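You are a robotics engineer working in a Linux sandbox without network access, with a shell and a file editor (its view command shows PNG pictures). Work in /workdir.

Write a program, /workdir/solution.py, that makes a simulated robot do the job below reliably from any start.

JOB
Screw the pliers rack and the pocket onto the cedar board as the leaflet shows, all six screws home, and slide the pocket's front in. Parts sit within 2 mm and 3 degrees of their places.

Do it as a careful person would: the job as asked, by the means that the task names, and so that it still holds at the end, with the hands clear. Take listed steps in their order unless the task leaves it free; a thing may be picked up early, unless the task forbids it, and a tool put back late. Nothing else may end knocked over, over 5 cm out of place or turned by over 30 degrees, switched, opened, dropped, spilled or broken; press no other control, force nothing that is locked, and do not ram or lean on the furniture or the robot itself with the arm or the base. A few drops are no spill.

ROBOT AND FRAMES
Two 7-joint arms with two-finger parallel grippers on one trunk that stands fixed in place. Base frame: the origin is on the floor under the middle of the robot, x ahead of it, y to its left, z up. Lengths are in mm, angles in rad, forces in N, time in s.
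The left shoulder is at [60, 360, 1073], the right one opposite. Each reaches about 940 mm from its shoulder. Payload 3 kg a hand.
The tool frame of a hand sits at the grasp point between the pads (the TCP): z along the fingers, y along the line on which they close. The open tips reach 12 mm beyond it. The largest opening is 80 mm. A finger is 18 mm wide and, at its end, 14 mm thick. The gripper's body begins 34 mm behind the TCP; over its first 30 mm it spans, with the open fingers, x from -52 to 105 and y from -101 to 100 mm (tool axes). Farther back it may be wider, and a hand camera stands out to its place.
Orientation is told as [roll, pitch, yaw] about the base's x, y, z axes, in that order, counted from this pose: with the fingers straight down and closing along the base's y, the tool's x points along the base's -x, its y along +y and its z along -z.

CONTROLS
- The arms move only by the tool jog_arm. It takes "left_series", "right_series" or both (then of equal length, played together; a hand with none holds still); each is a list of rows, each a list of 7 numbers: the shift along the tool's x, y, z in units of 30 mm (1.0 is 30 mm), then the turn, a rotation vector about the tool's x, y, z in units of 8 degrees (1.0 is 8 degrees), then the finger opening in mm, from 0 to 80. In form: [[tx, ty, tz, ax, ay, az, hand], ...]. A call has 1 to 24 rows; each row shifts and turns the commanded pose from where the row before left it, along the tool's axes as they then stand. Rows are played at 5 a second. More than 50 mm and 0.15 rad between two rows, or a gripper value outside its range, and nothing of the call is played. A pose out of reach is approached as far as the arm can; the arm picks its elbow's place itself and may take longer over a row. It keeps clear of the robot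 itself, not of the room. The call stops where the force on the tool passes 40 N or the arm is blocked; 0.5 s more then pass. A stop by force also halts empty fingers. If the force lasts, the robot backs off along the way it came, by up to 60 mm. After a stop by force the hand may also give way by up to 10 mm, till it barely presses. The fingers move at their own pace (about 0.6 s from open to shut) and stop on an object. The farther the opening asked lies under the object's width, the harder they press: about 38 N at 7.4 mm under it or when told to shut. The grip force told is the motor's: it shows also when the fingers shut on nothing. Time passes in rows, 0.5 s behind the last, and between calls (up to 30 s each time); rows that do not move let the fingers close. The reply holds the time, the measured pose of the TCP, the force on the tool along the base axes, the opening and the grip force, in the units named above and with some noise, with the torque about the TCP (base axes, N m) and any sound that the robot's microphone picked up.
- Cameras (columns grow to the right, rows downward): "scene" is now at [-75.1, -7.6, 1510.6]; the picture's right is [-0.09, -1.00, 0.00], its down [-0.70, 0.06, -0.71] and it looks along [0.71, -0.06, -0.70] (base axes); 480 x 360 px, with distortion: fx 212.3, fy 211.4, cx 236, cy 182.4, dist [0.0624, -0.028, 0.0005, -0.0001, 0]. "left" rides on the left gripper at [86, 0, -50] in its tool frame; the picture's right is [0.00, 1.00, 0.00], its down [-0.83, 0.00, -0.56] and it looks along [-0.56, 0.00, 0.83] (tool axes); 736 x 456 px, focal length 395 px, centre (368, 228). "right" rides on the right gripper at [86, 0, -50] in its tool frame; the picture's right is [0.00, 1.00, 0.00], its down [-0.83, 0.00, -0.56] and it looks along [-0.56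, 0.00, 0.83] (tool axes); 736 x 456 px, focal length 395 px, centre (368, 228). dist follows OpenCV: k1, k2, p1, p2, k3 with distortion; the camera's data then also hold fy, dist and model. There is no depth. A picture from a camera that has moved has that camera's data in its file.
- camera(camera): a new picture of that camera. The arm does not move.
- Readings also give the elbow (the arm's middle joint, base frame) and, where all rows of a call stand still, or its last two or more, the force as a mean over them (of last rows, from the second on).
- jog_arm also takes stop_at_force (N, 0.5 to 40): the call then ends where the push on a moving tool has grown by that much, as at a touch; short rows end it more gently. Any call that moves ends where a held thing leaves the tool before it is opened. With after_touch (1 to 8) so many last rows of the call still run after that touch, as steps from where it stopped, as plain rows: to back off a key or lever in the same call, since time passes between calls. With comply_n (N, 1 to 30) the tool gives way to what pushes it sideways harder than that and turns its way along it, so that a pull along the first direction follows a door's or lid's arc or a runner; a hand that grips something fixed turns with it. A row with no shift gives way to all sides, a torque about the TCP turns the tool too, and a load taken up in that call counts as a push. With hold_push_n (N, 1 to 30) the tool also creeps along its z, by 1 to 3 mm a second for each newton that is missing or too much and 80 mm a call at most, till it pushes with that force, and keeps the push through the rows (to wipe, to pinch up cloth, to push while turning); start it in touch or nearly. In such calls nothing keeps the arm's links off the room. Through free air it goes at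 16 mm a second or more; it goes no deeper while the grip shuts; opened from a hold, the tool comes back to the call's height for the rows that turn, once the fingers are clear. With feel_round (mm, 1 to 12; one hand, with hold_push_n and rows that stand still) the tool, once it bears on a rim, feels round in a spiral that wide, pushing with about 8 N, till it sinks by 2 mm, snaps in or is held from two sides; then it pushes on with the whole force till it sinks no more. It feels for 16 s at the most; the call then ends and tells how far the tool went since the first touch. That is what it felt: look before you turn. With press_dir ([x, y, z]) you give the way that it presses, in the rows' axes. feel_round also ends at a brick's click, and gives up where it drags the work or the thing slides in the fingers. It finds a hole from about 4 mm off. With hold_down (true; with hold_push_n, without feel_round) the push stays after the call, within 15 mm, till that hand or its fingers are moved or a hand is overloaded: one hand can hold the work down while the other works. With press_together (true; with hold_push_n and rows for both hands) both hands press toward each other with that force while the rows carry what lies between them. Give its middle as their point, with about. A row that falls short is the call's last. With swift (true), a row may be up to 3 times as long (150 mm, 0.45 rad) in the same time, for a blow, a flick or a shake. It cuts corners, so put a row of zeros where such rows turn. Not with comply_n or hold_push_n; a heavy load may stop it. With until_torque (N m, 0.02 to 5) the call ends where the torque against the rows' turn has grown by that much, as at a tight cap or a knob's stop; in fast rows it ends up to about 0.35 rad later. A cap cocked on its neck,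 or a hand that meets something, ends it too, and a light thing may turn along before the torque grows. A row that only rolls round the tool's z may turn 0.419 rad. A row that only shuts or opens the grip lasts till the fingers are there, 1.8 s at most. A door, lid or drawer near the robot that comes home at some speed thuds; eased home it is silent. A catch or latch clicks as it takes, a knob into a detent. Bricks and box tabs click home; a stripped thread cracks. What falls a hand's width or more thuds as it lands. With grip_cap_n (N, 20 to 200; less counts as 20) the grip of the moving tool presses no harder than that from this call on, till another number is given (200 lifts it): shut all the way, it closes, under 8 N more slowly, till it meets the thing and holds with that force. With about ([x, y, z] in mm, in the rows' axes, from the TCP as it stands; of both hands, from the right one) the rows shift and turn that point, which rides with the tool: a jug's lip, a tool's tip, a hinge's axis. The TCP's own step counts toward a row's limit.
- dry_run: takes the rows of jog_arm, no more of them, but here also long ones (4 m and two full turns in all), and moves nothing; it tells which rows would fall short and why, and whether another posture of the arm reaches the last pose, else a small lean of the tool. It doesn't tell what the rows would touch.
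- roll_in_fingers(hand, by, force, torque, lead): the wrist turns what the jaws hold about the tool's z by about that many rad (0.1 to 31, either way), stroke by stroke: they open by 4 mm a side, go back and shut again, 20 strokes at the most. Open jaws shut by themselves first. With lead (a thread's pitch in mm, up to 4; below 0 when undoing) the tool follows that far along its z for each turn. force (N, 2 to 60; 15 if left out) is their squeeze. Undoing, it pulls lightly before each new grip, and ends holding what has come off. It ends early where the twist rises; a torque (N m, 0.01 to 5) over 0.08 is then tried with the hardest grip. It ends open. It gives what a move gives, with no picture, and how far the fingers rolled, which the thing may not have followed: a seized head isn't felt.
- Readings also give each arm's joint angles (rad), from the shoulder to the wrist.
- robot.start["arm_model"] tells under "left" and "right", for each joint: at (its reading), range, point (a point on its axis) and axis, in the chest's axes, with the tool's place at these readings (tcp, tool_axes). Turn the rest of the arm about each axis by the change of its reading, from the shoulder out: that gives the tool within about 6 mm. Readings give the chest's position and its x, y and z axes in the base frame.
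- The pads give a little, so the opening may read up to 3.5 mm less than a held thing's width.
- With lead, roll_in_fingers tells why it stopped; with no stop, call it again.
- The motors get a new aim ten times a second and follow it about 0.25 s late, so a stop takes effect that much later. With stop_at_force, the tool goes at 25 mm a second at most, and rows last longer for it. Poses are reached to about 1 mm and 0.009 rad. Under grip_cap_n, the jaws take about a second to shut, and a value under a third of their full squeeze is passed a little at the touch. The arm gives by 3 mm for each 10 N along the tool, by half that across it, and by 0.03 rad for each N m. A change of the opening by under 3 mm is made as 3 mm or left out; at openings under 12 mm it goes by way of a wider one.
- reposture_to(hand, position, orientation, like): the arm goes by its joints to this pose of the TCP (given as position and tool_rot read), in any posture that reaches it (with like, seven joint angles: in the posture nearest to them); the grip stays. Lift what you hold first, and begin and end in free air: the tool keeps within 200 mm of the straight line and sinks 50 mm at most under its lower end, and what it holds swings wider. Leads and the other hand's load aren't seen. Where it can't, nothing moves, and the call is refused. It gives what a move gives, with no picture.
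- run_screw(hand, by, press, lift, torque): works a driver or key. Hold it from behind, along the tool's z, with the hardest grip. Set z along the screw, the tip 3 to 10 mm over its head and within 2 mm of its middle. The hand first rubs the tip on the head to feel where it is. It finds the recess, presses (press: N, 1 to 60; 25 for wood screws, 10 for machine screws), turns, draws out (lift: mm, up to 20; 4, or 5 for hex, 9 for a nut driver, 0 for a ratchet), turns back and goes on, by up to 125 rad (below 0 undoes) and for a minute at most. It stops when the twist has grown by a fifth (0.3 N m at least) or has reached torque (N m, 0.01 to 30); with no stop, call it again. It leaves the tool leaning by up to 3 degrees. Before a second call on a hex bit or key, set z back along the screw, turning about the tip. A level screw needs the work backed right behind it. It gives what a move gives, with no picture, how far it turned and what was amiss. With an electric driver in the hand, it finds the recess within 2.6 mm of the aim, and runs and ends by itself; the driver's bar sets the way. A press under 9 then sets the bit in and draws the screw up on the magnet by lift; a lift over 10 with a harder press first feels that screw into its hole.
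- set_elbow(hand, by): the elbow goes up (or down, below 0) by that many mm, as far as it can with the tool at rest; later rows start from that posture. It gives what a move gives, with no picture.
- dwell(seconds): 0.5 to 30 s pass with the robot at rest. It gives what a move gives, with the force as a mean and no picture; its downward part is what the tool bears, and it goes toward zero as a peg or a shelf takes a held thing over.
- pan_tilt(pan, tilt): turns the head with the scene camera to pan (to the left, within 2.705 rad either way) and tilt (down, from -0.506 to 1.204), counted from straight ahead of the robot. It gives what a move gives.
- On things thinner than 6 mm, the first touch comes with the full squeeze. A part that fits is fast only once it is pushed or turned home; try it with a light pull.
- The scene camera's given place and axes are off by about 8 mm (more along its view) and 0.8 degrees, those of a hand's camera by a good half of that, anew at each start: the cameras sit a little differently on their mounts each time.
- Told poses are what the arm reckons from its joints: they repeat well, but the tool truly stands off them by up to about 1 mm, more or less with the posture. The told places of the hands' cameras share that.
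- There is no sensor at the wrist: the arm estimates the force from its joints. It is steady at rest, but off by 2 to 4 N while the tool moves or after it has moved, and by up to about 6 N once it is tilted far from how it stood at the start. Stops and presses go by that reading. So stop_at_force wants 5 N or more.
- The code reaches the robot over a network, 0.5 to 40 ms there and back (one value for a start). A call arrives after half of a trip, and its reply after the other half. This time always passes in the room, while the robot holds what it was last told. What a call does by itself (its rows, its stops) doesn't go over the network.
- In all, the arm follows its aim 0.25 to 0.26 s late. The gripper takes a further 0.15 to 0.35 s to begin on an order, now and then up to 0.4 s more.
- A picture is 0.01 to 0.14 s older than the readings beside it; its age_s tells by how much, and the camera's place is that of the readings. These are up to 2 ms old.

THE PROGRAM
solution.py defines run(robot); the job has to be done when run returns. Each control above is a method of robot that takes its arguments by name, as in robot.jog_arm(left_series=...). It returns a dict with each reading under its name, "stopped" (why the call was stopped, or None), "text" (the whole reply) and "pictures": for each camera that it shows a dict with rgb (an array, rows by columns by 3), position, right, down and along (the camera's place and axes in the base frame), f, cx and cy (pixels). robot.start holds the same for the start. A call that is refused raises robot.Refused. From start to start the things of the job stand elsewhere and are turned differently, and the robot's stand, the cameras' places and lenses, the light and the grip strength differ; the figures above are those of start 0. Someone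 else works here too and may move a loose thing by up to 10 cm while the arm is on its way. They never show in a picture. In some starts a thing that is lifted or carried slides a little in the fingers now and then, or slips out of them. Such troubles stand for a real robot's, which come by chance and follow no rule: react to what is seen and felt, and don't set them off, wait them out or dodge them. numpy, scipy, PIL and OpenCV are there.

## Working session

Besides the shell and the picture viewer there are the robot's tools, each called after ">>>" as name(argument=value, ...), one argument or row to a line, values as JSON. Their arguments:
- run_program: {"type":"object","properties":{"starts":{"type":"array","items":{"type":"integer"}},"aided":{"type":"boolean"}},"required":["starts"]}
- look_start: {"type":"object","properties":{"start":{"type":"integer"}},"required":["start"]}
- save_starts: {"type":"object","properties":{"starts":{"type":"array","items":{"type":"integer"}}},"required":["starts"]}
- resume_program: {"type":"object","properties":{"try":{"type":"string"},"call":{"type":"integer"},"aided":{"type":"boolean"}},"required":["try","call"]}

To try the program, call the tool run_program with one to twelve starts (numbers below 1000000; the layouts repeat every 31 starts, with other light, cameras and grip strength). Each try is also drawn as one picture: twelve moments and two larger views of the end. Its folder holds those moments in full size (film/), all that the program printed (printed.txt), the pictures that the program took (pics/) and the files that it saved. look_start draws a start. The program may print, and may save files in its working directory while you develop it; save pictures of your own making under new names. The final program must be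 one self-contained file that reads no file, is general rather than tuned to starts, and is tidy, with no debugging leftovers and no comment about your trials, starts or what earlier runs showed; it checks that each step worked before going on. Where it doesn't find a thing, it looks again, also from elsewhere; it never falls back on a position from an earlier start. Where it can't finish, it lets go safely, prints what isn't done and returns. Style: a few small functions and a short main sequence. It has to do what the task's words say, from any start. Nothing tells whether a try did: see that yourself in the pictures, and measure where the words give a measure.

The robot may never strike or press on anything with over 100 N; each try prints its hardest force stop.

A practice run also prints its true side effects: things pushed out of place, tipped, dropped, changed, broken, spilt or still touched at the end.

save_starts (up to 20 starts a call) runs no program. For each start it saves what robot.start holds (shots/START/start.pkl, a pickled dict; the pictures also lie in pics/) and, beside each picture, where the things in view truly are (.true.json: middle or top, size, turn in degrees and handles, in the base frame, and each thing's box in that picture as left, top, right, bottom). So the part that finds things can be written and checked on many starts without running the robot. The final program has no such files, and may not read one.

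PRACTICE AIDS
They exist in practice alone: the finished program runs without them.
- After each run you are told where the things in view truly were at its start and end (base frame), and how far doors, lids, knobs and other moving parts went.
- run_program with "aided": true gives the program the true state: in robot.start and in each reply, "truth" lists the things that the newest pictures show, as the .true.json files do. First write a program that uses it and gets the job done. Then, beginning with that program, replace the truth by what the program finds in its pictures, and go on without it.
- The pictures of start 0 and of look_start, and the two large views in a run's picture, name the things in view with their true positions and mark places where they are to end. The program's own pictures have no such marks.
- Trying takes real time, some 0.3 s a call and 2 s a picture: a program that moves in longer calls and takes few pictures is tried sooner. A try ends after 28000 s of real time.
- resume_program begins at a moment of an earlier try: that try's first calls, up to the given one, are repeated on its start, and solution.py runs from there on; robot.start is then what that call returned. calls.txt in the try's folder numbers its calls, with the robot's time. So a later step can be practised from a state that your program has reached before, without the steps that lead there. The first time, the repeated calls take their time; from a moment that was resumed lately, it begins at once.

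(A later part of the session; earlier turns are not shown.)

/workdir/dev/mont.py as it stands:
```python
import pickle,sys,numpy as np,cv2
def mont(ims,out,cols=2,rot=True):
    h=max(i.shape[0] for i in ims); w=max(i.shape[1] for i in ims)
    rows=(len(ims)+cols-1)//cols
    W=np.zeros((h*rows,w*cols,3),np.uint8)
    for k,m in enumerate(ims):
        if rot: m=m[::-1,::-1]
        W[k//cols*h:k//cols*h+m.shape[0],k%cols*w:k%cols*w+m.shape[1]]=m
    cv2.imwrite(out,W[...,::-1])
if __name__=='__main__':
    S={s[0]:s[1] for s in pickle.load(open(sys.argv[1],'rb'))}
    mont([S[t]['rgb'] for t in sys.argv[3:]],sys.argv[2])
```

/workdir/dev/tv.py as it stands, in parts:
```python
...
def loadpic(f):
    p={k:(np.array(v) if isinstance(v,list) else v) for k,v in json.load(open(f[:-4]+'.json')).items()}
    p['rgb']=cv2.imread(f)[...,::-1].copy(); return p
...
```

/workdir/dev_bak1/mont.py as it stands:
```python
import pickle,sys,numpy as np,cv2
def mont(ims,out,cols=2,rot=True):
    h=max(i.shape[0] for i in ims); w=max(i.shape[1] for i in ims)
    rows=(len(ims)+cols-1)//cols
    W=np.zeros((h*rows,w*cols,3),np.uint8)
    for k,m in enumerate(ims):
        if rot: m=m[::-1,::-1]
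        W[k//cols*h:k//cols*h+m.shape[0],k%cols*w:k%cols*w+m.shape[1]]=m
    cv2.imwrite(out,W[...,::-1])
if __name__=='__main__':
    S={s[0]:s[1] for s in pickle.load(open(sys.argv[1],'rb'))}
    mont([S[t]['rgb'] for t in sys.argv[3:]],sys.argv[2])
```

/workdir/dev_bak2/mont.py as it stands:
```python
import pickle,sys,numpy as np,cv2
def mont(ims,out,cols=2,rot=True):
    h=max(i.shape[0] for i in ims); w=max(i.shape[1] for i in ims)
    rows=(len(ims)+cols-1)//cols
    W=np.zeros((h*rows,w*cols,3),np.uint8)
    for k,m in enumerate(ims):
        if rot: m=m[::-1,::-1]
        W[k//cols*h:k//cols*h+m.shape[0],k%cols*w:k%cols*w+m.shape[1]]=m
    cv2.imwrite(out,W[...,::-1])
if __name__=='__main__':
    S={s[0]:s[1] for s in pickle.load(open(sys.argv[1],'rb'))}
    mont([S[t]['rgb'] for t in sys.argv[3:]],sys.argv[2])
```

```bash
cd /workdir/dev; cat p5.py m2.py dbg.py go.sh build.sh
```

```text
# ---------------------------------------------------------------- the driver and the screws

SCREW, BIT_DEPTH = 32.0, 3.0
NUDGES = [(0, 0), (0, 0), (-1.7, 0), (1.7, 0), (0, 1.7), (0, -1.7), (-2, 2), (2, -2), (-2, -2), (2, 2)]


def with_tip(bench, point, yaw=None):
    """The right hand's pose that has the driver upright with its tip at that point."""
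    arm = bench.right
    return frame(*point, arm.bearing(point) if yaw is None else yaw) @ inv(bench.held(arm).local)


def tip_height(bench):
    return bench.held(bench.right).pose[2, 3]


def carry_tip(bench, point, yaw=None):
    bench.right.travel(with_tip(bench, point, yaw), TIP_CARRY + DRIVER_GRIP)


def lift_tip(bench, height=TIP_CARRY):
    bench.right.move(raised(bench.right.pose, height - tip_height(bench)), pace=12)


def driver_seen(view, driver):
    """The pose that the view suggests for the held driver, which can slide and pivot between the pads."""
    pose = fit(view, driver, 4, ('y', 'roll'), start=driver.pose @ inv(driver.bias))[0]
    pose, match = fit(view, driver, 7, ('z', 'pitch'), ('y', 'z', 'pitch', 'roll'), pose)
    require(match > 0.6 and view.arm.holds(driver), 'the driver is not seen in the fingers')
    return pose


def check_driver(bench, view):
    driver = bench.held(bench.right)
    pose = driver_seen(view, driver) @ driver.bias
    log('driver', desc(inv(driver.pose) @ pose), 'tip in tool', (inv(view.tool) @ pose)[:3, 3].round(2).tolist())
    driver.put(pose, bench.right)


def look_past_driver(bench, target, side, height=TIP_CARRY):
    """A view that has target beside the held driver, to its right (side 1) or left (-1)."""
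    arm = bench.use(bench.right)
    pose = with_tip(bench, (*target[:2], height))
    camera = pose @ arm.mount
    ray = camera[:3, :3] @ (-0.42 * side, -0.33, 1)
    seen = camera[:3, 3] + ray * (target[2] - camera[2, 3]) / ray[2]
    arm.travel(frame(*(target - seen)) @ pose, TIP_CARRY + DRIVER_GRIP)
    view = arm.look(bench.things)
    check_driver(bench, view)
    return view


def aim_tip(bench, point, yaw=None):
    """Brings the tip to a point just over its work."""
    pose, tip = with_tip(bench, point, yaw), bench.held(bench.right).local[:3, 3]
    bench.right.travel(raised(pose, 6), TIP_CARRY + DRIVER_GRIP)
    bench.right.settle(pose, [tip], 0.4)


def driver_home(holder):
    """The driver's pose in the left hole of the tool block."""
    return holder.pose @ frame(yaw=0 if holder.pose[1, 0] < 0 else np.pi) @ frame(-42, 0, 6, QUARTER)


def porch(holder):
    """A point for the tip in front of the driver's hole, from where the way in is free."""
    return apply(driver_home(holder), (-120, 0, TIP_CARRY - TABLE - 6))


def take_driver(bench):
    arm, holder = bench.use(bench.right), bench.holder
    arm.grip = 80.0
    arm.travel(arm.sight(holder.middle + 35 * UP, 390, yaw_of(driver_home(holder))), TABLE + 280)
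    view = arm.look(bench.things)
    expect(view, holder, 12)
    driver = Thing(DRIVER, driver_home(holder))
    for tilt in np.arange(DRIVER_TILT, 0.66, 0.03):
        grip = hand_at((0, 0, DRIVER_GRIP), 0, tilt)
        if arm.slack(raised(driver.pose @ grip, 80)) > 2:
            break
    arm.travel(raised(driver.pose @ grip, 55), TABLE + 270)
    pose, match = fit(arm.look(bench.things), driver, 6, ('x', 'y'))
    log('driver in holder', tilt, desc(inv(driver.pose) @ pose), match)
    require(match > 0.5, 'the driver is not seen in the tool block')
    arm.settle(raised(pose @ grip, 8), [(0, 0, 0)], 0.6)
    arm.move(pose @ grip, pace=3)
    arm.set_grip(0)
    require(abs(arm.opening - 42) < 3, 'the fingers have not closed on the driver')
    view = arm.look(bench.things)
    driver.put(pose, arm)
    driver.width, driver.bias = 42, np.eye(4)
    seen = driver_seen(view, driver)
    ray = apply(inv(seen), view.camera[:3, 3])
    driver.bias = frame(*ray * (pose - seen)[2, 3] / ray[2])
    log('bias', desc(driver.bias), desc(inv(pose) @ seen @ driver.bias))
    driver.put(seen @ driver.bias, arm)
    bench.things.append(driver)
    lift_tip(bench, TABLE + 84)
    arm.move(with_tip(bench, porch(holder), yaw_of(pose)))


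def return_driver(bench):
    arm, holder, driver = bench.use(bench.right), bench.holder, bench.held(bench.right)
    view = look_past_driver(bench, apply(driver_home(holder), (0, 0, 64)), 1, TIP_CARRY + 20)
    expect(view, holder, 8)
    home = driver_home(holder)
    carry_tip(bench, porch(holder), yaw_of(home))
    over = with_tip(bench, home[:3, 3] + 68 * UP, yaw_of(home))
    arm.move(raised(over, 10))
    arm.settle(over, [driver.local[:3, 3]], 0.4)
    arm.move(raised(over, -14), pace=2, stop_at_force=10)
    arm.move(raised(over, -65), pace=5, stop_at_force=15)
    arm.press(6)
    log('returned', tip_height(bench) - home[2, 3])
    require(tip_height(bench) < home[2, 3] + 5, 'the driver has not gone into its hole')
    arm.set_grip(80)
    bench.things.remove(driver)
    arm.move(raised(arm.pose, 60), pace=15)
    arm.travel(arm.rest, TABLE + 270)


def screw_heads(bench):
    """Looks at the stand; gives the heads of the screws in it, the nearest first."""
    view = look_past_driver(bench, bench.stand.middle, 1)
    expect(view, bench.stand, 10)
    places = [bench.stand.pose @ frame(x, y, 37) for x in (-30, 0, 30) for y in (-15, 15)]
    log('heads', [[round(float(view.likeness(grid(place, 2.4, 0.8), t).mean()), 2) for t in (STEEL, TAN)] for place in places])
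    heads = [place[:3, 3] for place in places
             if view.likeness(grid(place, 2.4, 0.8), STEEL).mean() > view.likeness(grid(place, 2.4, 0.8), TAN).mean()]
    return sorted(heads, key=lambda head: head[0] - head[1])


def set_bit(bench, head):
    """Presses the bit on a head till it turns and drops in, allowing for the arm's giving way forward."""
    arm, driver = bench.right, bench.held(bench.right)
    aim_tip(bench, head + 3 * UP)
    log('   aimed', np.round(apply(inv(driver.pose), head), 1))
    as_held, level = inv(driver.local), raised(driver.pose, head[2] - tip_height(bench))
    arm.move(level @ as_held, level @ frame(-2.3, 0, -4.5) @ as_held, pace=1.3)
    log('   pressed', np.round(apply(inv(driver.pose), head), 1))
    if tip_height(bench) > head[2] - 1.6:
        arm.move(*[driver.pose @ frame(1.5 * np.cos(a), 1.5 * np.sin(a), -0.1 * a) @ as_held for a in range(8)])
        log('   circled', np.round(apply(inv(driver.pose), head), 1))
    lift_tip(bench)


def take_screw(bench):
    """Draws a screw from the stand on the magnetic bit, unless one is out already that is not yet home."""
    left = 6 - sum(len(part.screwed) for part in bench.things)
    for nudge in NUDGES:
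        heads = screw_heads(bench)
        if len(heads) < left:
            return
        set_bit(bench, heads[0] + (*nudge, 0))
    raise Setback('no screw comes with the bit')


def drive_to(bench, level, force):
    """Presses the driver, which makes it run, till its tip is down at that level or sinks no more."""
    for _ in range(12):
        before = tip_height(bench)
        require(not bench.right.press(force, 6), 'the driver has been stopped')
        log('   driving', force, np.round(bench.held(bench.right).pose[:3, 3] - bench.mouth, 1), round(bench.right.torque[2], 2))
        if tip_height(bench) < level or before - tip_height(bench) < 0.25:
            break
    return tip_height(bench) < level


def start_screw(bench, home, thread):
    """Lowers the screw through the part and turns it in lightly till it has bitten. Gives the height of its first rest."""
    arm = bench.right
    for _ in range(4):
        arm.probe(raised(arm.pose, home - 2 - tip_height(bench)), pace=1.5, stop_at_force=7)
        rest = tip_height(bench)
        log('   rests', np.round(bench.held(arm).pose[:3, 3] - bench.mouth, 1))
        if rest < home + thread + 5 and drive_to(bench, home + thread - 2.2, 13):
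            return rest
        arm.press(10, feel_round=3)
        log('   felt', np.round(bench.held(arm).pose[:3, 3] - bench.mouth, 1))
    raise Setback('the screw has not found its pilot hole')


def check_place(bench, view, part, place):
    """Makes sure that a part which has no screw yet still lies on its place."""
    part.put(part.pose)
    expect(view, part, 5)
    log('place', desc(inv(bench.board.pose @ place) @ part.pose))
    require(apart(part.pose, bench.board.pose @ place)[0] < 2.2, f'the {part.shape.name} has left its place')
    part.put(part.pose, bench.board)


def drive_screw(bench, place, hole):
    """Screws down the part at that place on the board through its hole at that x."""
    arm, board, part = bench.use(bench.right), bench.board, bench.part_at(place)
    if not bench.held(arm):
        take_driver(bench)
    take_screw(bench)
    top = (place @ frame(hole, 0, part.shape.size[2]))[:3, 3]
    view = look_past_driver(bench, apply(board.pose, top), -1)
    expect(view, board)
    if not part.screwed:
        check_place(bench, view, part, place)
    mouth = bench.mouth = apply(board.pose, top)
    home = mouth[2] - BIT_DEPTH
    aim_tip(bench, mouth + (SCREW - BIT_DEPTH + 2) * UP)
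    idle = arm.torque[2]
    rest = start_screw(bench, home, SCREW - 2.8 - part.shape.size[2])
    drive_to(bench, home + 4, 19)
    drive_to(bench, home - 5, 28)
    proud, twist = tip_height(bench) - home, arm.torque[2] - idle
    lift_tip(bench)
    log('screwed', np.round([rest - home, proud, twist], 2))
    require(proud < 2, 'the screw is not home')
    require(rest > home + 2 or twist > 0.25, 'the screw has been lost on the way')
    part.screwed.append(hole)
    view = look_past_driver(bench, mouth, -1)
    expect(view, board)
    confirm(view, part, 2)
    log('local', desc(part.local))


# ---------------------------------------------------------------- the pocket's front

ON_BLOCKS, IN_GROOVES, HOME = frame(106, -10, 36, QUARTER), frame(106, 47, 26, QUARTER), frame(106, 5, 26, QUARTER)


def in_grooves(bench, gap=0.0):
    """The front's pose in line with the grooves, as the blocks have come to stand, that far from home."""
    turn = np.mean([wrap(2 * yaw_of(block.local) - np.pi) / 2 for block in bench.all(BLOCK)])
    return bench.board.pose @ frame(106, 0, 26, QUARTER + turn) @ frame(5 + gap)


def advance(bench, held_as, gap):
    """Moves the front on toward that gap. Gives the gap reached, since the board may have slid away instead."""
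    arm = bench.right
    arm.probe(in_grooves(bench, gap) @ inv(held_as), pace=3, stop_at_force=12)
    expect(arm.look([thing for thing in bench.things if thing.shape is not FRONT]), bench.board, 12)
    log('advance', gap, desc(inv(in_grooves(bench)) @ arm.pose @ held_as))
    return (inv(in_grooves(bench)) @ arm.pose @ held_as)[0, 3]


def enter_front(bench):
    """The right hand takes the front off the blocks and sets its edge into their grooves from behind."""
    arm, front = bench.use(bench.right), bench.part_at(ON_BLOCKS)
    pick(bench, arm, front, *grips(FRONT, 0)[0])
    arm.move(raised(in_grooves(bench, 64) @ inv(front.local), 25))
    for _ in range(6):
        view = arm.look(bench.things)
        check_hold(bench, arm, view)
        expect(view, bench.board)
        edge = apply(front.local, corners(FRONT.solids[0])[::2])
        arm.settle(in_grooves(bench, 60) @ inv(front.local), edge, 0.35)
        if advance(bench, front.local, 51) < 53.5 and advance(bench, front.local, 42) < 47:
            let_go(bench, arm)
            front.put(bench.board.pose @ IN_GROOVES, bench.board)
            return
        arm.move(in_grooves(bench, 64) @ inv(front.local), pace=4)
    raise Setback('the front does not go into the grooves')


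def push_front(bench):
    """Pushes the front home with one pad, which leaves it free to find its way in the grooves."""
    arm, front = bench.use(bench.right), bench.part_at(IN_GROOVES)
    pushed_as, gap, arm.grip = inv(frame(-35) @ grips(FRONT, 0)[0][0]), 46, 80.0
    arm.travel(raised(in_grooves(bench, 54) @ inv(pushed_as), 30), CARRY)
    arm.move(in_grooves(bench, 54) @ inv(pushed_as), pace=5, stop_at_force=10)
    for _ in range(7):
        goal = max(gap - 16, -2.5)
        gap = advance(bench, pushed_as, goal)
        if goal < -2 and gap < 1.5:
            break
    arm.move(in_grooves(bench, gap + 4) @ inv(pushed_as), pace=3)
    arm.move(raised(arm.pose, 50), pace=15)
    pose, match = fit(arm.look(bench.things), front, 4, fine=ANYHOW, start=in_grooves(bench))
    log('front in', desc(inv(in_grooves(bench)) @ pose), match)
    require(match > 0.5 and apart(pose, in_grooves(bench))[0] < 1.8, 'the front is not home')
    front.put(pose, bench.board)


# ---------------------------------------------------------------- the job

LEAFLET = [('left spacer', SPACER, frame(-145, 0, 16, QUARTER), [20]),
           ('right spacer', SPACER, frame(-5, 0, 16, QUARTER), [20]),
           ('bar', BAR, frame(-75, -20, 36), [-70, 70]),
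           ('left block', BLOCK, frame(66, 0, 16, QUARTER), [0]),
           ('right block', BLOCK, frame(146, 0, 16, -QUARTER), [0])]


def open_steps(bench):
    """What is left of the leaflet, in its order: what is to be done, the function and its arguments."""
    steps = []
    for name, shape, place, holes in LEAFLET:
        part = bench.part_at(place)
        if not part:
            steps.append((f'place the {name}', mount, (shape, place)))
        steps += [(f'drive a screw of the {name}', drive_screw, (place, hole))
                  for hole in holes if not (part and hole in part.screwed)]
    if bench.all(DRIVER):
        steps.append(('put the driver back', return_driver, ()))
    for name, step, arguments, done_at in [('fetch the front', mount, (FRONT, ON_BLOCKS), (ON_BLOCKS, IN_GROOVES, HOME)),
                                           ('set the front into the grooves', enter_front, (), (IN_GROOVES, HOME)),
                                           ('push the front home', push_front, (), (HOME,))]:
        if not bench.part_at(*done_at):
            steps.append((name, step, arguments))
    return steps


def lift_hands(bench):
    """Brings both hands up off the work, and notes what has slipped out of them."""
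    for arm in bench.arms:
        thing = bench.held(arm)
        if thing and not arm.holds(thing):
            thing.lose()
        if thing is None and arm.grip < 80:
            arm.set_grip(min(80.0, arm.opening + 10))
        low = TABLE + 84 + DRIVER_GRIP if thing and thing.shape is DRIVER else TABLE + 130
        arm.probe(raised(arm.pose, max(0 if thing else 50, low - arm.height)), pace=15)


def get_ready(bench):
    """Takes stock of the table, lays down any held part and brings the board within reach."""
    lift_hands(bench)
    survey(bench)
    for arm in bench.arms[::-1]:
        if not arm.calibrated:
            calibrate(bench, arm)
        if bench.held(arm) and bench.held(arm).shape is not DRIVER:
            put_down(bench, arm)
    if board_slack(bench, bench.board.pose) < (-5 if bench.part_at(LEAFLET[0][2]) else 3):
        if bench.all(DRIVER):
            return_driver(bench)
        bring_board(bench)


def clear_hands(bench):
    """Lets go of what is still held, and takes both hands away."""
    lift_hands(bench)
    for arm in bench.arms:
        if bench.held(arm):
            return_driver(bench) if bench.held(arm).shape is DRIVER else put_down(bench, arm)
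    for arm in bench.arms:
        bench.use(arm)


def attempt(bench, name, step, arguments=()):
    log('=== STEP', name)
    try:
        step(bench, *arguments)
    except (Setback, bench.robot.Refused) as setback:
        print(f'Trying to {name}: {setback}.')
        return False
    return True


def run(robot):
    import traceback
    bench = load_state(robot, f'/workdir/runs/{RESUME[0]}/state_{RESUME[1]}.pkl') if RESUME else Bench(Spy(robot))
    ready, setbacks = bool(RESUME) and bench.ready, 0
    try:
        for _ in range(STEPS):
            if setbacks >= BUDGET or not open_steps(bench): break
            bench.ready = ready; save_state(bench)
            ready = attempt(bench, *open_steps(bench)[0]) if ready else attempt(bench, 'get ready', get_ready)
            setbacks += not ready
        bench.ready = ready; save_state(bench)
        if STEPS == 999: attempt(bench, 'clear the hands', clear_hands)
        for name, _, _ in open_steps(bench)[:1]:
            print('Not done:', name)
    except Exception as e:
        print('CRASH', traceback.format_exc()[-600:])


import pickle as _pickle, time as _time, builtins as _bi
def log(*a):
    with open('trace.txt', 'a') as f: _bi.print(*a, file=f)
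def print(*a):
    log('PRINT', *a); _bi.print(*a, flush=True)
def desc(T):
    return np.round(T[:3,3],1).tolist()+np.degrees(Rotation.from_matrix(T[:3,:3]).as_euler('xyz'))[::-1].round(2).tolist()
def robot_keys(r): return [k for k in r if k.startswith(('left_','right_','chest','head','time'))]
class Spy:
    def __init__(s, robot, n=0):
        s._r, s.n, s.start, s.Refused = robot, n, robot.start, robot.Refused
    def __getattr__(s, name):
        f = getattr(s._r, name)
        def g(**kw):
            r = f(**kw); s.n += 1
            sides = [k[:-7] for k in kw if k.endswith('_series')] or [kw[k] for k in ('hand',) if k in kw]
            o = {k: (len(v) if k.endswith('_series') else np.round(v,2).tolist() if isinstance(v,list) else v) for k, v in kw.items()}
            line = f'  #{s.n} {name} {o} t={r.get("time")}'
            for d in sides:
                line += f' | {r[d+"_position"]} {r[d+"_tool_rot"]} F{r[d+"_wrist_force"]} T{r[d+"_torque"]} o{r[d+"_opening"]} g{r[d+"_finger_force"]}'
            extra = [l for l in r['text'].split('\n') if l.split(':')[0] not in robot_keys(r) and name != 'camera']
            log(line.replace('_series',''), *extra)
            return r
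        return g
def save_state(bench):
    robot = bench.robot; n = robot.n
    def th(t): return (t.shape.name, None if t.local is NOWHERE else t.local, None if t.carrier is None else (t.carrier.side if isinstance(t.carrier, Arm) else bench.things.index(t.carrier)), {k:v for k,v in vars(t).items() if k not in ('shape','local','carrier')})
    _pickle.dump(dict(n=n, things=[th(t) for t in bench.things], table=vars(bench.table), arms=[{k: v for k, v in vars(a).items() if k != 'robot'} for a in bench.arms],
        extra={k:v for k,v in vars(bench).items() if k not in ('robot','things','table','arms','left','right','board','holder','stand','outlooks')}), open(f'state_{n}.pkl', 'wb'))
    log(f'STATE {n}')
def load_state(robot, path):
    d = _pickle.load(open(path, 'rb')); bench = Bench.__new__(Bench)
    bench.robot = Spy(robot, d['n']) if robot else None; bench.arms = []
    for a in d['arms']:
        arm = Arm.__new__(Arm); arm.squeeze=35; vars(arm).update(a); arm.robot = bench.robot; bench.arms.append(arm)
    bench.left, bench.right = bench.arms; bench.outlooks = itertools.cycle(OUTLOOKS)
    bench.table = Table(); vars(bench.table).update(d['table']); vars(bench).update(d['extra'])
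    shapes = {s.name: s for s in globals().values() if isinstance(s, Shape)}
    bench.things = [Thing(shapes[n], NOWHERE if l is None else l) for n, l, c, e in d['things']]
    bench.board, bench.holder, bench.stand = bench.things[:3]
    for t, (n, l, c, e) in zip(bench.things, d['things']):
        t.carrier = None if c is None else getattr(bench, c) if isinstance(c, str) else bench.things[c]; vars(t).update(e)
    return bench
def _tints(self, points):
    logs = np.log((self.sample(self.project(points)) + 6) / self.arm.table_colour)
    return np.dstack([-np.diff(logs), logs[..., 0]])
View.tints = _tints
#!/bin/bash
# go.sh BUDGET [RUN(025_0) CALL [STEPS]]
cd /workdir; dev/build.sh dev/m2.py
if [ -n "$2" ]; then R=$(basename runs/${2/_/_start}); echo "RESUME=('$R',$3)" >> solution.py; ls runs/$R/state_$3.pkl; else echo "RESUME=None" >> solution.py; fi
echo "BUDGET=$1; STEPS=${4:-999}" >> solution.py
python3 -m pyflakes solution.py 2>/dev/null
#!/bin/bash
# build.sh MAIN : development build with logging
cd /workdir; cat dev/p1.py dev/p2.py dev/p3.py dev/p4.py dev/p5.py dev/dbg.py $1 > solution.py 2>/dev/null; python3 -m py_compile solution.py
```

```bash
cd /workdir; python3 dev/sum.py 028 2>&1 | cut -c1-260; cat dev/t.sh
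```

```text
##### 028_start0
0 get ready: park park park
87 place left spacer: M[0.42 0.56 0.86]
110 screw left spacer: tilt0.30 P[2.4 -0.7 2.7] <rests 0.6,-1.1>27.1 <felt 4.2,-1.>-0.1 <rests 4.3,-0.7>-0.1 <13 5.9,0.5>-0.1 <19 6.9,1.8>-0.5 <28 8.5,3.>-0.6 =[2.88 2.42 0.06] !!the screw is not home.
140 get ready:
146 screw left spacer: <rests 1.7,0.4>8.9 <13 1.6,0.1>-0.6 <19 2.6,-1.4>-0.6 <28 5.3,2.>-1. -2.1 -3.6 -5.9 !!the driver has been stopped.
163 get ready:
169 screw left spacer: <rests -0.6,0.1>7.1 <13 -0.5,0.2>5.6 4.1 3. <19 0.2,0.8>0.3 <28 0.3,1.1>-2.9 -2.9 =[10.09 0.09 0.86]
188 place right spacer: M[0.79 0.43 0.94]
207 screw right spacer: P[1.4 -0.6 3.] <rests 0.4,0.7>5.7 <13 0.2,0.8>4. <19 0.8,1.>0.6 <28 2.2,1.5>-3.8 -3.8 =[ 8.69 -0.81 0.42]
231 place bar: M[1.3 1.36 0.98] M[1.38 1.34 0.97] M[0.95 1.37 0.97]
279 screw bar: P[1.7 -0.5 0.5] C[0.6 -0.3 2.9] <rests 0.1,0.5>12. <13 -0.1,0.9>10.7 9.5 <19 -0.3,0.8>6.5 3.9 2.2 1.1 0.2 <28 -0.1,1.>-2.8 -3.3 -3.3 =[15.03 -0.27 0.78]
308 screw bar: P[0.3 -0.4 1.] C[1.5 -0.5 2.9] <rests 0.3,-0.3>13.7 <13 1.3,1.9>13.5 <felt -1.5,2.2>13.9 <rests -0.4,1.8>13.9 <13 0.4,3.>13.7 <felt -1.1,-3.6>8.7 <rests -1.,-3.9>9. <13 -0.8,-3.5>7.3 <19 -0.7,-3.4>4.2 1.4 -0.3 <28 -0.3,-3.7>-3.9 -4.1 =[11.98 -1.
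342 place left block: park M[0.64 0.38 0.81]
384 screw left block: P[2.4 -0.4 2.3] <rests -0.2,-0.3>25.7 <felt 0.6,1.1>2.9 <rests 0.6,1.4>3.6 <13 0.8,1.4>1.6 <19 1.,1.3>-1.2 <28 1.,1.6>-3.9 -3.9 =[ 6.61 -0.9 0.47]
411 place right block: M[0.64 0.4 0.75]
433 screw right block: P[1.4 -0.7 2.4] <rests -1.1,0.7>5.5 <13 -1.1,0.8>3.7 <19 0.8,1.8>0.1 <28 0.9,1.7>-4. -4. =[ 8.54 -0.97 0.54]
455 put driver back:
467 fetch front: park M[0.88 0.46 0.92]
499 set front into grooves: !!the board is not where it was seen.
520 get ready: !!there is no free spot for the pocket front.
527 get ready: !!there is no free spot for the pocket front.
533 clear hands: !!there is no free spot for the pocket front. !!fetch the front
##### 028_start22
0 get ready: park park
68 place left spacer: M[0.73 0.35 0.95]
94 screw left spacer: tilt0.63 P[0.4 0.7 2.5] !!the right hand does not get to its place.
118 get ready:
124 screw left spacer: !!the right hand does not get to its place.
131 get ready:
137 screw left spacer: !!the right hand does not get to its place.
144 get ready:
150 screw left spacer: !!the right hand does not get to its place.
157 get ready:
163 screw left spacer: !!the right hand does not get to its place.
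170 clear hands: !!the right hand has met something. !!drive a screw of the left spacer
##### 028_start5
0 get ready: park park park
84 place left spacer: !!the spacer is not where it was seen.
90 get ready:
97 place left spacer: !!the spacer cannot be reached.
100 get ready:
107 place left spacer: !!the spacer cannot be reached.
107 get ready:
114 place left spacer: !!the spacer cannot be reached.
114 get ready:
120 place left spacer: !!the spacer cannot be reached.
120 clear hands: !!place the left spacer
#!/bin/bash
# t.sh RUNDIR-suffix FROM TO [all]: trace between calls
python3 - "$@" <<'P'
import sys,re,glob
d=glob.glob('/workdir/runs/'+sys.argv[1].replace('_','_start'))[0]; a,b=int(sys.argv[2]),int(sys.argv[3]); n=0
for l in open(d+'/trace.txt'):
    m=re.match(r'  #(\d+) ',l)
    if m: n=int(m[1])
    l=re.sub(r'(left|right) joints allow a turn[^]]*\]','',l.rstrip()).replace('np.float64','').replace('jog_arm ','')
    if a<=n<=b and ' camera ' not in l and (len(sys.argv)>4 or not m): print(l[:int(sys.argv[4]) if len(sys.argv)>4 else 150])
P
```

```bash
cd /workdir; dev/t.sh 028_0 480 560 200 | cut -c1-220 | head -90
```

```text
  #480 {'left': 4} t=798.4 | [827.9, 320.5, 759.2] [0.003, -0.049, 0.002] F[-2.0, 2.0, 2.0] T[-0.35, -0.15, -0.13] o64.4 g38.4  stops so far: 1, the hardest at 40 N
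  #481 {'left': 3, 'hold_push_n': 7, 'press_dir': [0.05, -0.0, 1.0]} t=799.5 | [828.9, 320.5, 758.1] [0.002, -0.051, 0.002] F[-2.8, 1.7, 5.9] T[-0.37, -0.17, -0.08] o64.4 g38.0  stops so far: 1, the h
  #482 {'left': 3} t=801.5 | [828.8, 320.5, 758.0] [0.002, -0.049, 0.002] F[-2.0, 0.9, 1.2] T[-0.19, -0.24, -0.09] o74.5 g0.1  stops so far: 1, the hardest at 40 N
  #483 {'left': 5} t=803.0 | [828.4, 320.2, 804.8] [0.003, -0.049, 0.002] F[-1.6, 1.9, 0.5] T[-0.29, -0.23, -0.16] o74.5 g0.1  stops so far: 1, the hardest at 40 N
  #484 {'left': 4} t=804.3 | [827.9, 320.4, 802.9] [-0.002, 0.002, 0.002] F[-1.3, 2.1, 0.3] T[-0.3, -0.06, -0.14] o80.0 g0.0  stops so far: 1, the hardest at 40 N
confirm pocket front [800.4, 320.1, 740.0, 0.37] [0.46 0.   0.68 0.71]
  #486 {'left': 4} t=805.8 | [828.3, 320.3, 783.9] [-0.002, 0.0, 0.002] F[-1.8, 0.6, 1.7] T[-0.09, -0.14, -0.09] o80.0 g0.1  stops so far: 1, the hardest at 40 N
   settle [ 0.14  0.02 -0.9 ] 0.18
  #487 {'left': 4} t=807.1 | [828.0, 320.2, 763.4] [-0.002, 0.0, 0.01] F[-1.8, 1.6, 1.1] T[-0.24, -0.3, -0.07] o80.0 g0.0  stops so far: 1, the hardest at 40 N
  #488 {'left': 4, 'stop_at_force': 15} t=808.4 | [828.7, 320.4, 758.3] [-0.002, 0.0, 0.01] F[-1.7, 0.9, 2.6] T[-0.27, -0.06, -0.12] o80.0 g0.0  stops so far: 1, the hardest at 40 N
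  #489 {'left': 6} t=810.6 | [828.7, 320.3, 758.3] [-0.002, 0.0, 0.01] F[-1.6, 1.0, 2.5] T[-0.28, -0.04, -0.12] o64.4 g38.1  stops so far: 1, the hardest at 40 N
grasp [-0.1, -0.1, 0.0, -0.19, 0.0, 0.0] [-0.5, -0.1, -0.5, -0.44, 0.03, 0.04] 0.6
  #491 {'left': 6} t=812.4 | [828.4, 320.1, 798.4] [-0.002, 0.0, 0.01] F[0.2, 3.1, 0.4] T[-0.36, 0.08, -0.09] o64.4 g37.9  stops so far: 1, the hardest at 40 N
  #492 {'left': 15} t=815.9 | [675.4, -62.7, 834.1] [0.0, -0.005, 0.229] F[-1.7, 1.6, 2.0] T[-0.3, -0.28, -0.12] o64.4 g38.1  stops so far: 1, the hardest at 40 N
hold pocket front [-0.0, 0.0, -0.4, -0.01, 0.53, -0.14] 0.58 0.74
confirm board [644.6, 5.1, 739.9, -76.45] [1.57 0.01 0.77 0.68]
  #494 {'left': 6} t=817.8 | [687.4, -93.5, 800.4] [0.003, -0.004, 0.246] F[0.1, -0.4, 0.4] T[-0.05, 0.16, -0.01] o64.4 g38.2  stops so far: 1, the hardest at 40 N
   settle [-0.17  0.09  0.5 ] 0.13
  #495 {'left': 4} t=819.2 | [686.9, -93.5, 795.9] [0.002, -0.012, 0.246] F[0.2, 0.8, 0.6] T[-0.22, -0.06, -0.1] o64.4 g38.0  stops so far: 1, the hardest at 40 N
  #496 {'left': 3, 'hold_push_n': 7, 'press_dir': [0.01, -0.0, 1.0]} t=820.3 | [687.4, -93.8, 794.3] [0.0, -0.008, 0.244] F[-1.5, 3.5, 7.0] T[-0.3, 0.15, -0.14] o64.4 g37.8  stops so far: 1, the harde
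proud -0.77 ((0.45959502769023486), (0.8258281505084142))
  #497 {'left': 3} t=822.1 | [687.4, -93.9, 794.4] [0.0, -0.012, 0.246] F[-0.4, 1.7, 2.4] T[-0.24, -0.1, -0.04] o74.5 g0.1  stops so far: 1, the hardest at 40 N
  #498 {'left': 5} t=823.6 | [686.9, -94.0, 840.8] [0.0, -0.012, 0.246] F[-0.4, 0.3, 0.8] T[-0.08, 0.0, -0.11] o74.5 g0.0  stops so far: 1, the hardest at 40 N
confirm board [644.3, 4.9, 739.8, -76.42] [0.34 0.   0.83 0.66]
mounted pocket front [0.4, -0.7, -0.2, 0.1, 0.31, -0.06] [0.88 0.46 0.92]
STATE 499
=== STEP set the front into the grooves
  #500 {'left': 18} t=828.0 | [561.1, 451.0, 1080.0] [-0.002, 0.005, 0.0] F[-0.8, 2.0, 2.6] T[-0.36, -0.14, -0.06] o74.5 g0.0  stops so far: 1, the hardest at 40 N
  #501 {'right': 17} t=832.3 | [686.9, -94.3, 840.5] [-0.002, -0.001, 1.808] F[0.3, -0.5, 0.2] T[0.01, 0.01, 0.02] o33.5 g0.1  stops so far: 1, the hardest at 40 N
confirm pocket front [660.2, -100.7, 775.8, 13.32] [0.76 0.   0.82 0.72]
  #503 {'right': 4} t=833.7 | [687.3, -93.4, 820.1] [0.002, 0.005, 1.801] F[-0.3, -0.8, -2.1] T[0.21, -0.09, 0.19] o33.5 g0.1  stops so far: 1, the hardest at 40 N
   settle [ 0.14 -0.85  0.19] 0.09
  #504 {'right': 5} t=835.3 | [687.3, -93.7, 820.5] [0.002, 0.005, 1.801] F[-1.2, 0.0, -0.9] T[-0.12, -0.14, 0.13] o33.5 g0.1  stops so far: 1, the hardest at 40 N
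   settle [ 0.14 -0.55 -0.21] 0.09
  #505 {'right': 4} t=836.6 | [687.6, -94.5, 801.5] [-0.002, -0.002, 1.801] F[-2.4, -1.3, -0.2] T[0.05, -0.35, 0.2] o33.5 g0.0  stops so far: 1, the hardest at 40 N
  #506 {'right': 5, 'stop_at_force': 15} t=838.2 | [687.8, -94.6, 795.1] [-0.002, -0.002, 1.81] F[-1.6, -0.6, 0.2] T[-0.01, -0.47, 0.03] o33.5 g0.0  stops so far: 1, the hardest at 40 N
  #507 {'right': 4} t=839.9 | [687.8, -94.6, 795.1] [-0.002, -0.002, 1.81] F[-1.5, -0.5, 0.2] T[-0.04, -0.47, 0.04] o9.0 g38.2  stops so far: 1, the hardest at 40 N
grasp [-0.0, 0.0, 0.0, 0.35, 0.0, 0.0] [-0.2, 0.9, 0.3, -0.09, 0.05, -0.25] 0.8
  #509 {'right': 6} t=841.7 | [687.5, -94.7, 834.7] [-0.002, -0.002, 1.81] F[-1.8, 0.1, 0.9] T[-0.03, -0.34, 0.12] o9.0 g38.0  stops so far: 1, the hardest at 40 N
  #510 {'right': 4} t=843.0 | [764.0, -77.3, 810.2] [-0.002, 0.0, 1.794] F[-2.0, 0.4, 0.4] T[-0.14, -0.28, 0.14] o9.0 g38.5  stops so far: 1, the hardest at 40 N
hold pocket front [-0.3, 0.3, -0.6, 0.47, 0.9, -0.46] 0.86 0.88
confirm board [645.7, 5.2, 740.7, -77.03] [1.65 0.01 0.76 0.28]
  #512 {'right': 4} t=844.5 | [760.3, -78.4, 785.5] [-0.002, 0.0, 1.794] F[-2.0, 0.3, 1.1] T[-0.14, -0.29, 0.11] o9.0 g38.3  stops so far: 1, the hardest at 40 N
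   settle [ 0.31 -0.38  0.43] 0.45
  #513 {'right': 5} t=846.1 | [760.8, -78.4, 785.5] [-0.002, 0.0, 1.794] F[-1.4, 0.5, -1.4] T[-0.16, -0.24, 0.07] o9.0 g38.2  stops so far: 1, the hardest at 40 N
   settle [-0.19 -0.38  0.43] 0.45
  #514 {'right': 5} t=847.6 | [760.9, -79.0, 786.8] [-0.002, 0.0, 1.794] F[-1.7, -1.4, 0.1] T[0.13, -0.39, 0.06] o9.0 g37.9  stops so far: 1, the hardest at 40 N
   settle [-0.29  0.22 -0.87] 0.45
  #515 {'right': 4} t=849.0 | [759.8, -79.0, 785.3] [-0.002, 0.0, 1.794] F[-1.7, -1.1, 0.4] T[0.2, -0.49, 0.09] o9.0 g37.6  stops so far: 1, the hardest at 40 N
   settle [0.81 0.22 0.63] 0.45
  #516 {'right': 5} t=850.5 | [761.1, -78.4, 786.0] [-0.002, 0.0, 1.794] F[-3.0, -0.4, 1.3] T[0.03, -0.48, 0.08] o9.0 g37.8  stops so far: 1, the hardest at 40 N
   settle [-0.49 -0.38 -0.07] 0.45
  #517 {'right': 4} t=851.9 | [760.4, -78.6, 785.8] [-0.002, 0.0, 1.794] F[-2.4, -0.4, -0.2] T[0.12, -0.33, 0.27] o9.0 g38.0  stops so far: 1, the hardest at 40 N
   settle [ 0.21 -0.18  0.13] 0.45
  #518 {'right': 5} t=853.4 | [760.4, -78.6, 786.2] [-0.002, 0.0, 1.794] F[-2.2, 0.0, -0.3] T[-0.11, -0.4, 0.09] o9.0 g38.3  stops so far: 1, the hardest at 40 N
   settle [ 0.21 -0.18 -0.27] 0.45
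  #519 {'right': 4, 'stop_at_force': 12} t=854.7 | [752.5, -81.5, 786.0] [0.007, -0.004, 1.785] F[-0.7, 0.1, 2.2] T[0.01, -0.37, 0.15] o9.0 g37.8  stops so far: 1, the hardest at 40 N
confirm board [643.0, 5.0, 740.3, -78.05] [2.69 0.02 0.6  0.03]
PRINT Trying to set the front into the grooves: the board is not where it was seen.
STATE 520
=== STEP get ready
  #521 {'left': 3} t=856.4 | [561.2, 450.8, 1080.0] [-0.002, 0.005, 0.002] F[-3.7, 1.3, 1.8] T[-0.24, -0.39, -0.15] o80.0 g0.0  stops so far: 1, the hardest at 40 N
  #522 {'left': 5} t=858.0 | [561.0, 450.9, 1130.2] [-0.002, 0.005, 0.002] F[-2.8, 1.8, 0.7] T[-0.27, -0.44, -0.13] o80.0 g0.0  stops so far: 1, the hardest at 40 N
  #523 {'right': 7} t=859.9 | [752.0, -81.4, 869.7] [0.007, -0.004, 1.783] F[-1.9, 0.0, -1.2] T[-0.04, -0.34, 0.15] o9.0 g38.0  stops so far: 1, the hardest at 40 N
  #524 {'left': 15, 'right': 15} t=863.5 | [498.7, 219.6, 1099.1] [0.002, 0.0, -0.003] F[-1.5, 1.8, 1.5] T[-0.31, -0.05, -0.16] o80.0 g0.1 | [499.8, -221.2, 1099.1] [0.004, -0.004, 0.0] F[-2.2, -0.3, 
confirm screw stand [757.9, -353.0, 740.0, -78.19] [1.83 0.   0.99 0.76]
found board [643.4, 5.0, 740.0, -77.94] 1.51
  #527 {'left': 9} t=866.4 | [560.3, 450.3, 1079.6] [0.002, 0.0, -0.003] F[-0.9, 0.0, 2.2] T[-0.07, -0.11, -0.09] o80.0 g0.1  stops so far: 1, the hardest at 40 N
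PRINT Trying to get ready: there is no free spot for the pocket front.
STATE 527
=== STEP get ready
  #528 {'left': 5} t=868.2 | [560.0, 449.9, 1129.5] [0.002, 0.0, -0.003] F[-0.2, 1.1, -0.3] T[-0.16, -0.01, -0.11] o80.0 g0.1  stops so far: 1, the hardest at 40 N
  #529 {'right': 2} t=869.1 | [499.7, -221.1, 1098.7] [0.004, -0.005, 0.002] F[-1.5, -0.5, -1.2] T[0.06, -0.29, 0.23] o9.0 g37.9  stops so far: 1, the hardest at 40 N
  #530 {'left': 5, 'right': 5} t=870.6 | [540.5, 339.6, 1059.9] [0.0, -0.002, -0.002] F[-1.3, 0.3, 1.9] T[-0.11, -0.08, -0.05] o80.0 g0.1 | [539.1, -340.6, 1059.7] [-0.003, 0.0, -0.003] F[-1.6, -1.4, 
  #533 {'left': 6} t=872.6 | [559.6, 450.6, 1080.0] [-0.003, 0.0, 0.005] F[-1.8, 0.7, 2.1] T[-0.13, -0.26, -0.15] o80.0 g0.0  stops so far: 1, the hardest at 40 N
PRINT Trying to get ready: there is no free spot for the pocket front.
STATE 533
=== STEP clear the hands
  #534 {'left': 5} t=874.4 | [559.4, 450.6, 1129.9] [-0.003, -0.001, 0.005] F[-2.8, 1.9, 0.1] T[-0.25, -0.25, -0.18] o80.0 g0.1  stops so far: 1, the hardest at 40 N
  #535 {'right': 2} t=875.3 | [539.1, -340.1, 1060.0] [-0.003, 0.0, -0.003] F[-1.1, -0.3, -1.8] T[0.13, -0.35, 0.06] o9.0 g38.2  stops so far: 1, the hardest at 40 N
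  #536 {'left': 5} t=876.8 | [560.9, 450.1, 1079.8] [-0.004, 0.0, -0.004] F[-0.8, 1.2, 2.0] T[-0.2, -0.13, -0.16] o80.0 g0.0  stops so far: 1, the hardest at 40 N
PRINT Trying to clear the hands: there is no free spot for the pocket front.
PRINT Not done: fetch the front
```

```bash
cd /workdir; ls runs/028_start0/pics | tail -14; cat dev/tv.py; sed -n 1,30p dev/t_tip.py
```

```text
561_right.json
561_right.png
564_right.json
564_right.png
574_right.json
574_right.png
579_left.json
579_left.png
580_right.json
580_right.png
585_left.json
585_left.png
586_right.json
586_right.png
import sys; sys.path.insert(0,'/workdir/dev')
import json,time,pickle,glob
for _p in ['p1','p2','p3','p4','p5','dbg']: exec(compile(open(f'/workdir/dev/{_p}.py').read(),f'/workdir/dev/{_p}.py','exec'))
from mont import mont
def loadpic(f):
    p={k:(np.array(v) if isinstance(v,list) else v) for k,v in json.load(open(f[:-4]+'.json')).items()}
    p['rgb']=cv2.imread(f)[...,::-1].copy(); return p
class FA: pass
def mk(p,x=[0]*6,opening=80,things=(),tc=None):
    x=np.array(x,float); a=FA(); a.mount=nominal_mount()@frame(*x[:3],*x[3:6]/200); a.pose=told_tool(p); a.opening=opening
    a.table_colour=table_colour(p) if tc is None else tc
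    return View(p,a,things)
def draw(v,items,s=1,crop=None):
    im=cv2.resize(v.image.clip(0,255).astype(np.uint8),None,fx=s,fy=s,interpolation=cv2.INTER_CUBIC)
    for t in items:
        P=t.points; P=P[v.shows(P,t,t.pose)]
        for u in v.project(P): cv2.circle(im,tuple(((u+.5)*s*16-8).astype(int)),8,(0,255,255),-1,cv2.LINE_AA,4)
    if crop: im=im[crop[1]*s:crop[3]*s,crop[0]*s:crop[2]*s]
    return im
print=_bi.print
from t_drv import *
import re
def looks(run):
    """(picture file, call no, following trace lines) of right camera calls"""
    R=f'/workdir/runs/{run}/'; L=open(R+'trace.txt').read().split('\n')
    fs=sorted(f for f in glob.glob(R+'pics/*_right.png') if '/000_' not in f); cs=[i for i,l in enumerate(L) if "camera {'camera': 'right'}" in l]
    assert len(fs)==len(cs),(len(fs),len(cs))
    return [(f,int(re.search(r'#(\d+)',L[i])[1]),L[i+1:i+4]) for f,i in zip(fs,cs)]
if __name__=='__main__':
  ims=[]
  for run,st,sel in [('025_start0',311,slice(0,15,2)),('025_start5',455,slice(0,24,3))]:
    b=load_state(None,f'/workdir/runs/{run}/state_{st}.pkl')
    for f,n,ls in [x for x in looks(run) if 'tip in tool' in x[2][0]][sel]:
        tip=np.array(eval(ls[0].split('tip in tool')[1])); v=rv(b,'right',f,42); u=v.project(apply(v.tool,tip)); s=8
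        im=cv2.resize(cv2.imread(f)[...,::-1],None,fx=s,fy=s,interpolation=cv2.INTER_CUBIC); c=((u+.5)*s).astype(int)
        im=np.ascontiguousarray((im.astype(float)*1.5).clip(0,255).astype(np.uint8)); cv2.drawMarker(im,tuple(c),(255,0,0),cv2.MARKER_CROSS,10,1)
        x0,y0=c[0]-100,max(0,c[1]-100); ims.append(im[y0:y0+400,x0:x0+200]); print(n,tip,u.round(1),end='; ')
  mont(ims,'/workdir/pics/m.png',cols=8)
```

```bash
cd /workdir/dev; python3 -c "
import sys; sys.path.insert(0,'.')
from tv import *
ims=[loadpic('/workdir/runs/028_start0/pics/%d_right.png'%n)['rgb'] for n in (561,564,574)]
mont(ims,'/workdir/pics/m.png',cols=2)
"; ls /workdir/runs/028_start0/pics | tail -24 | grep png | tr '\n' ' '
```

```text
538_left.png 543_left.png 546_left.png 552_left.png 555_right.png 561_right.png 564_right.png 574_right.png 579_left.png 580_right.png 585_left.png 586_right.png 
```

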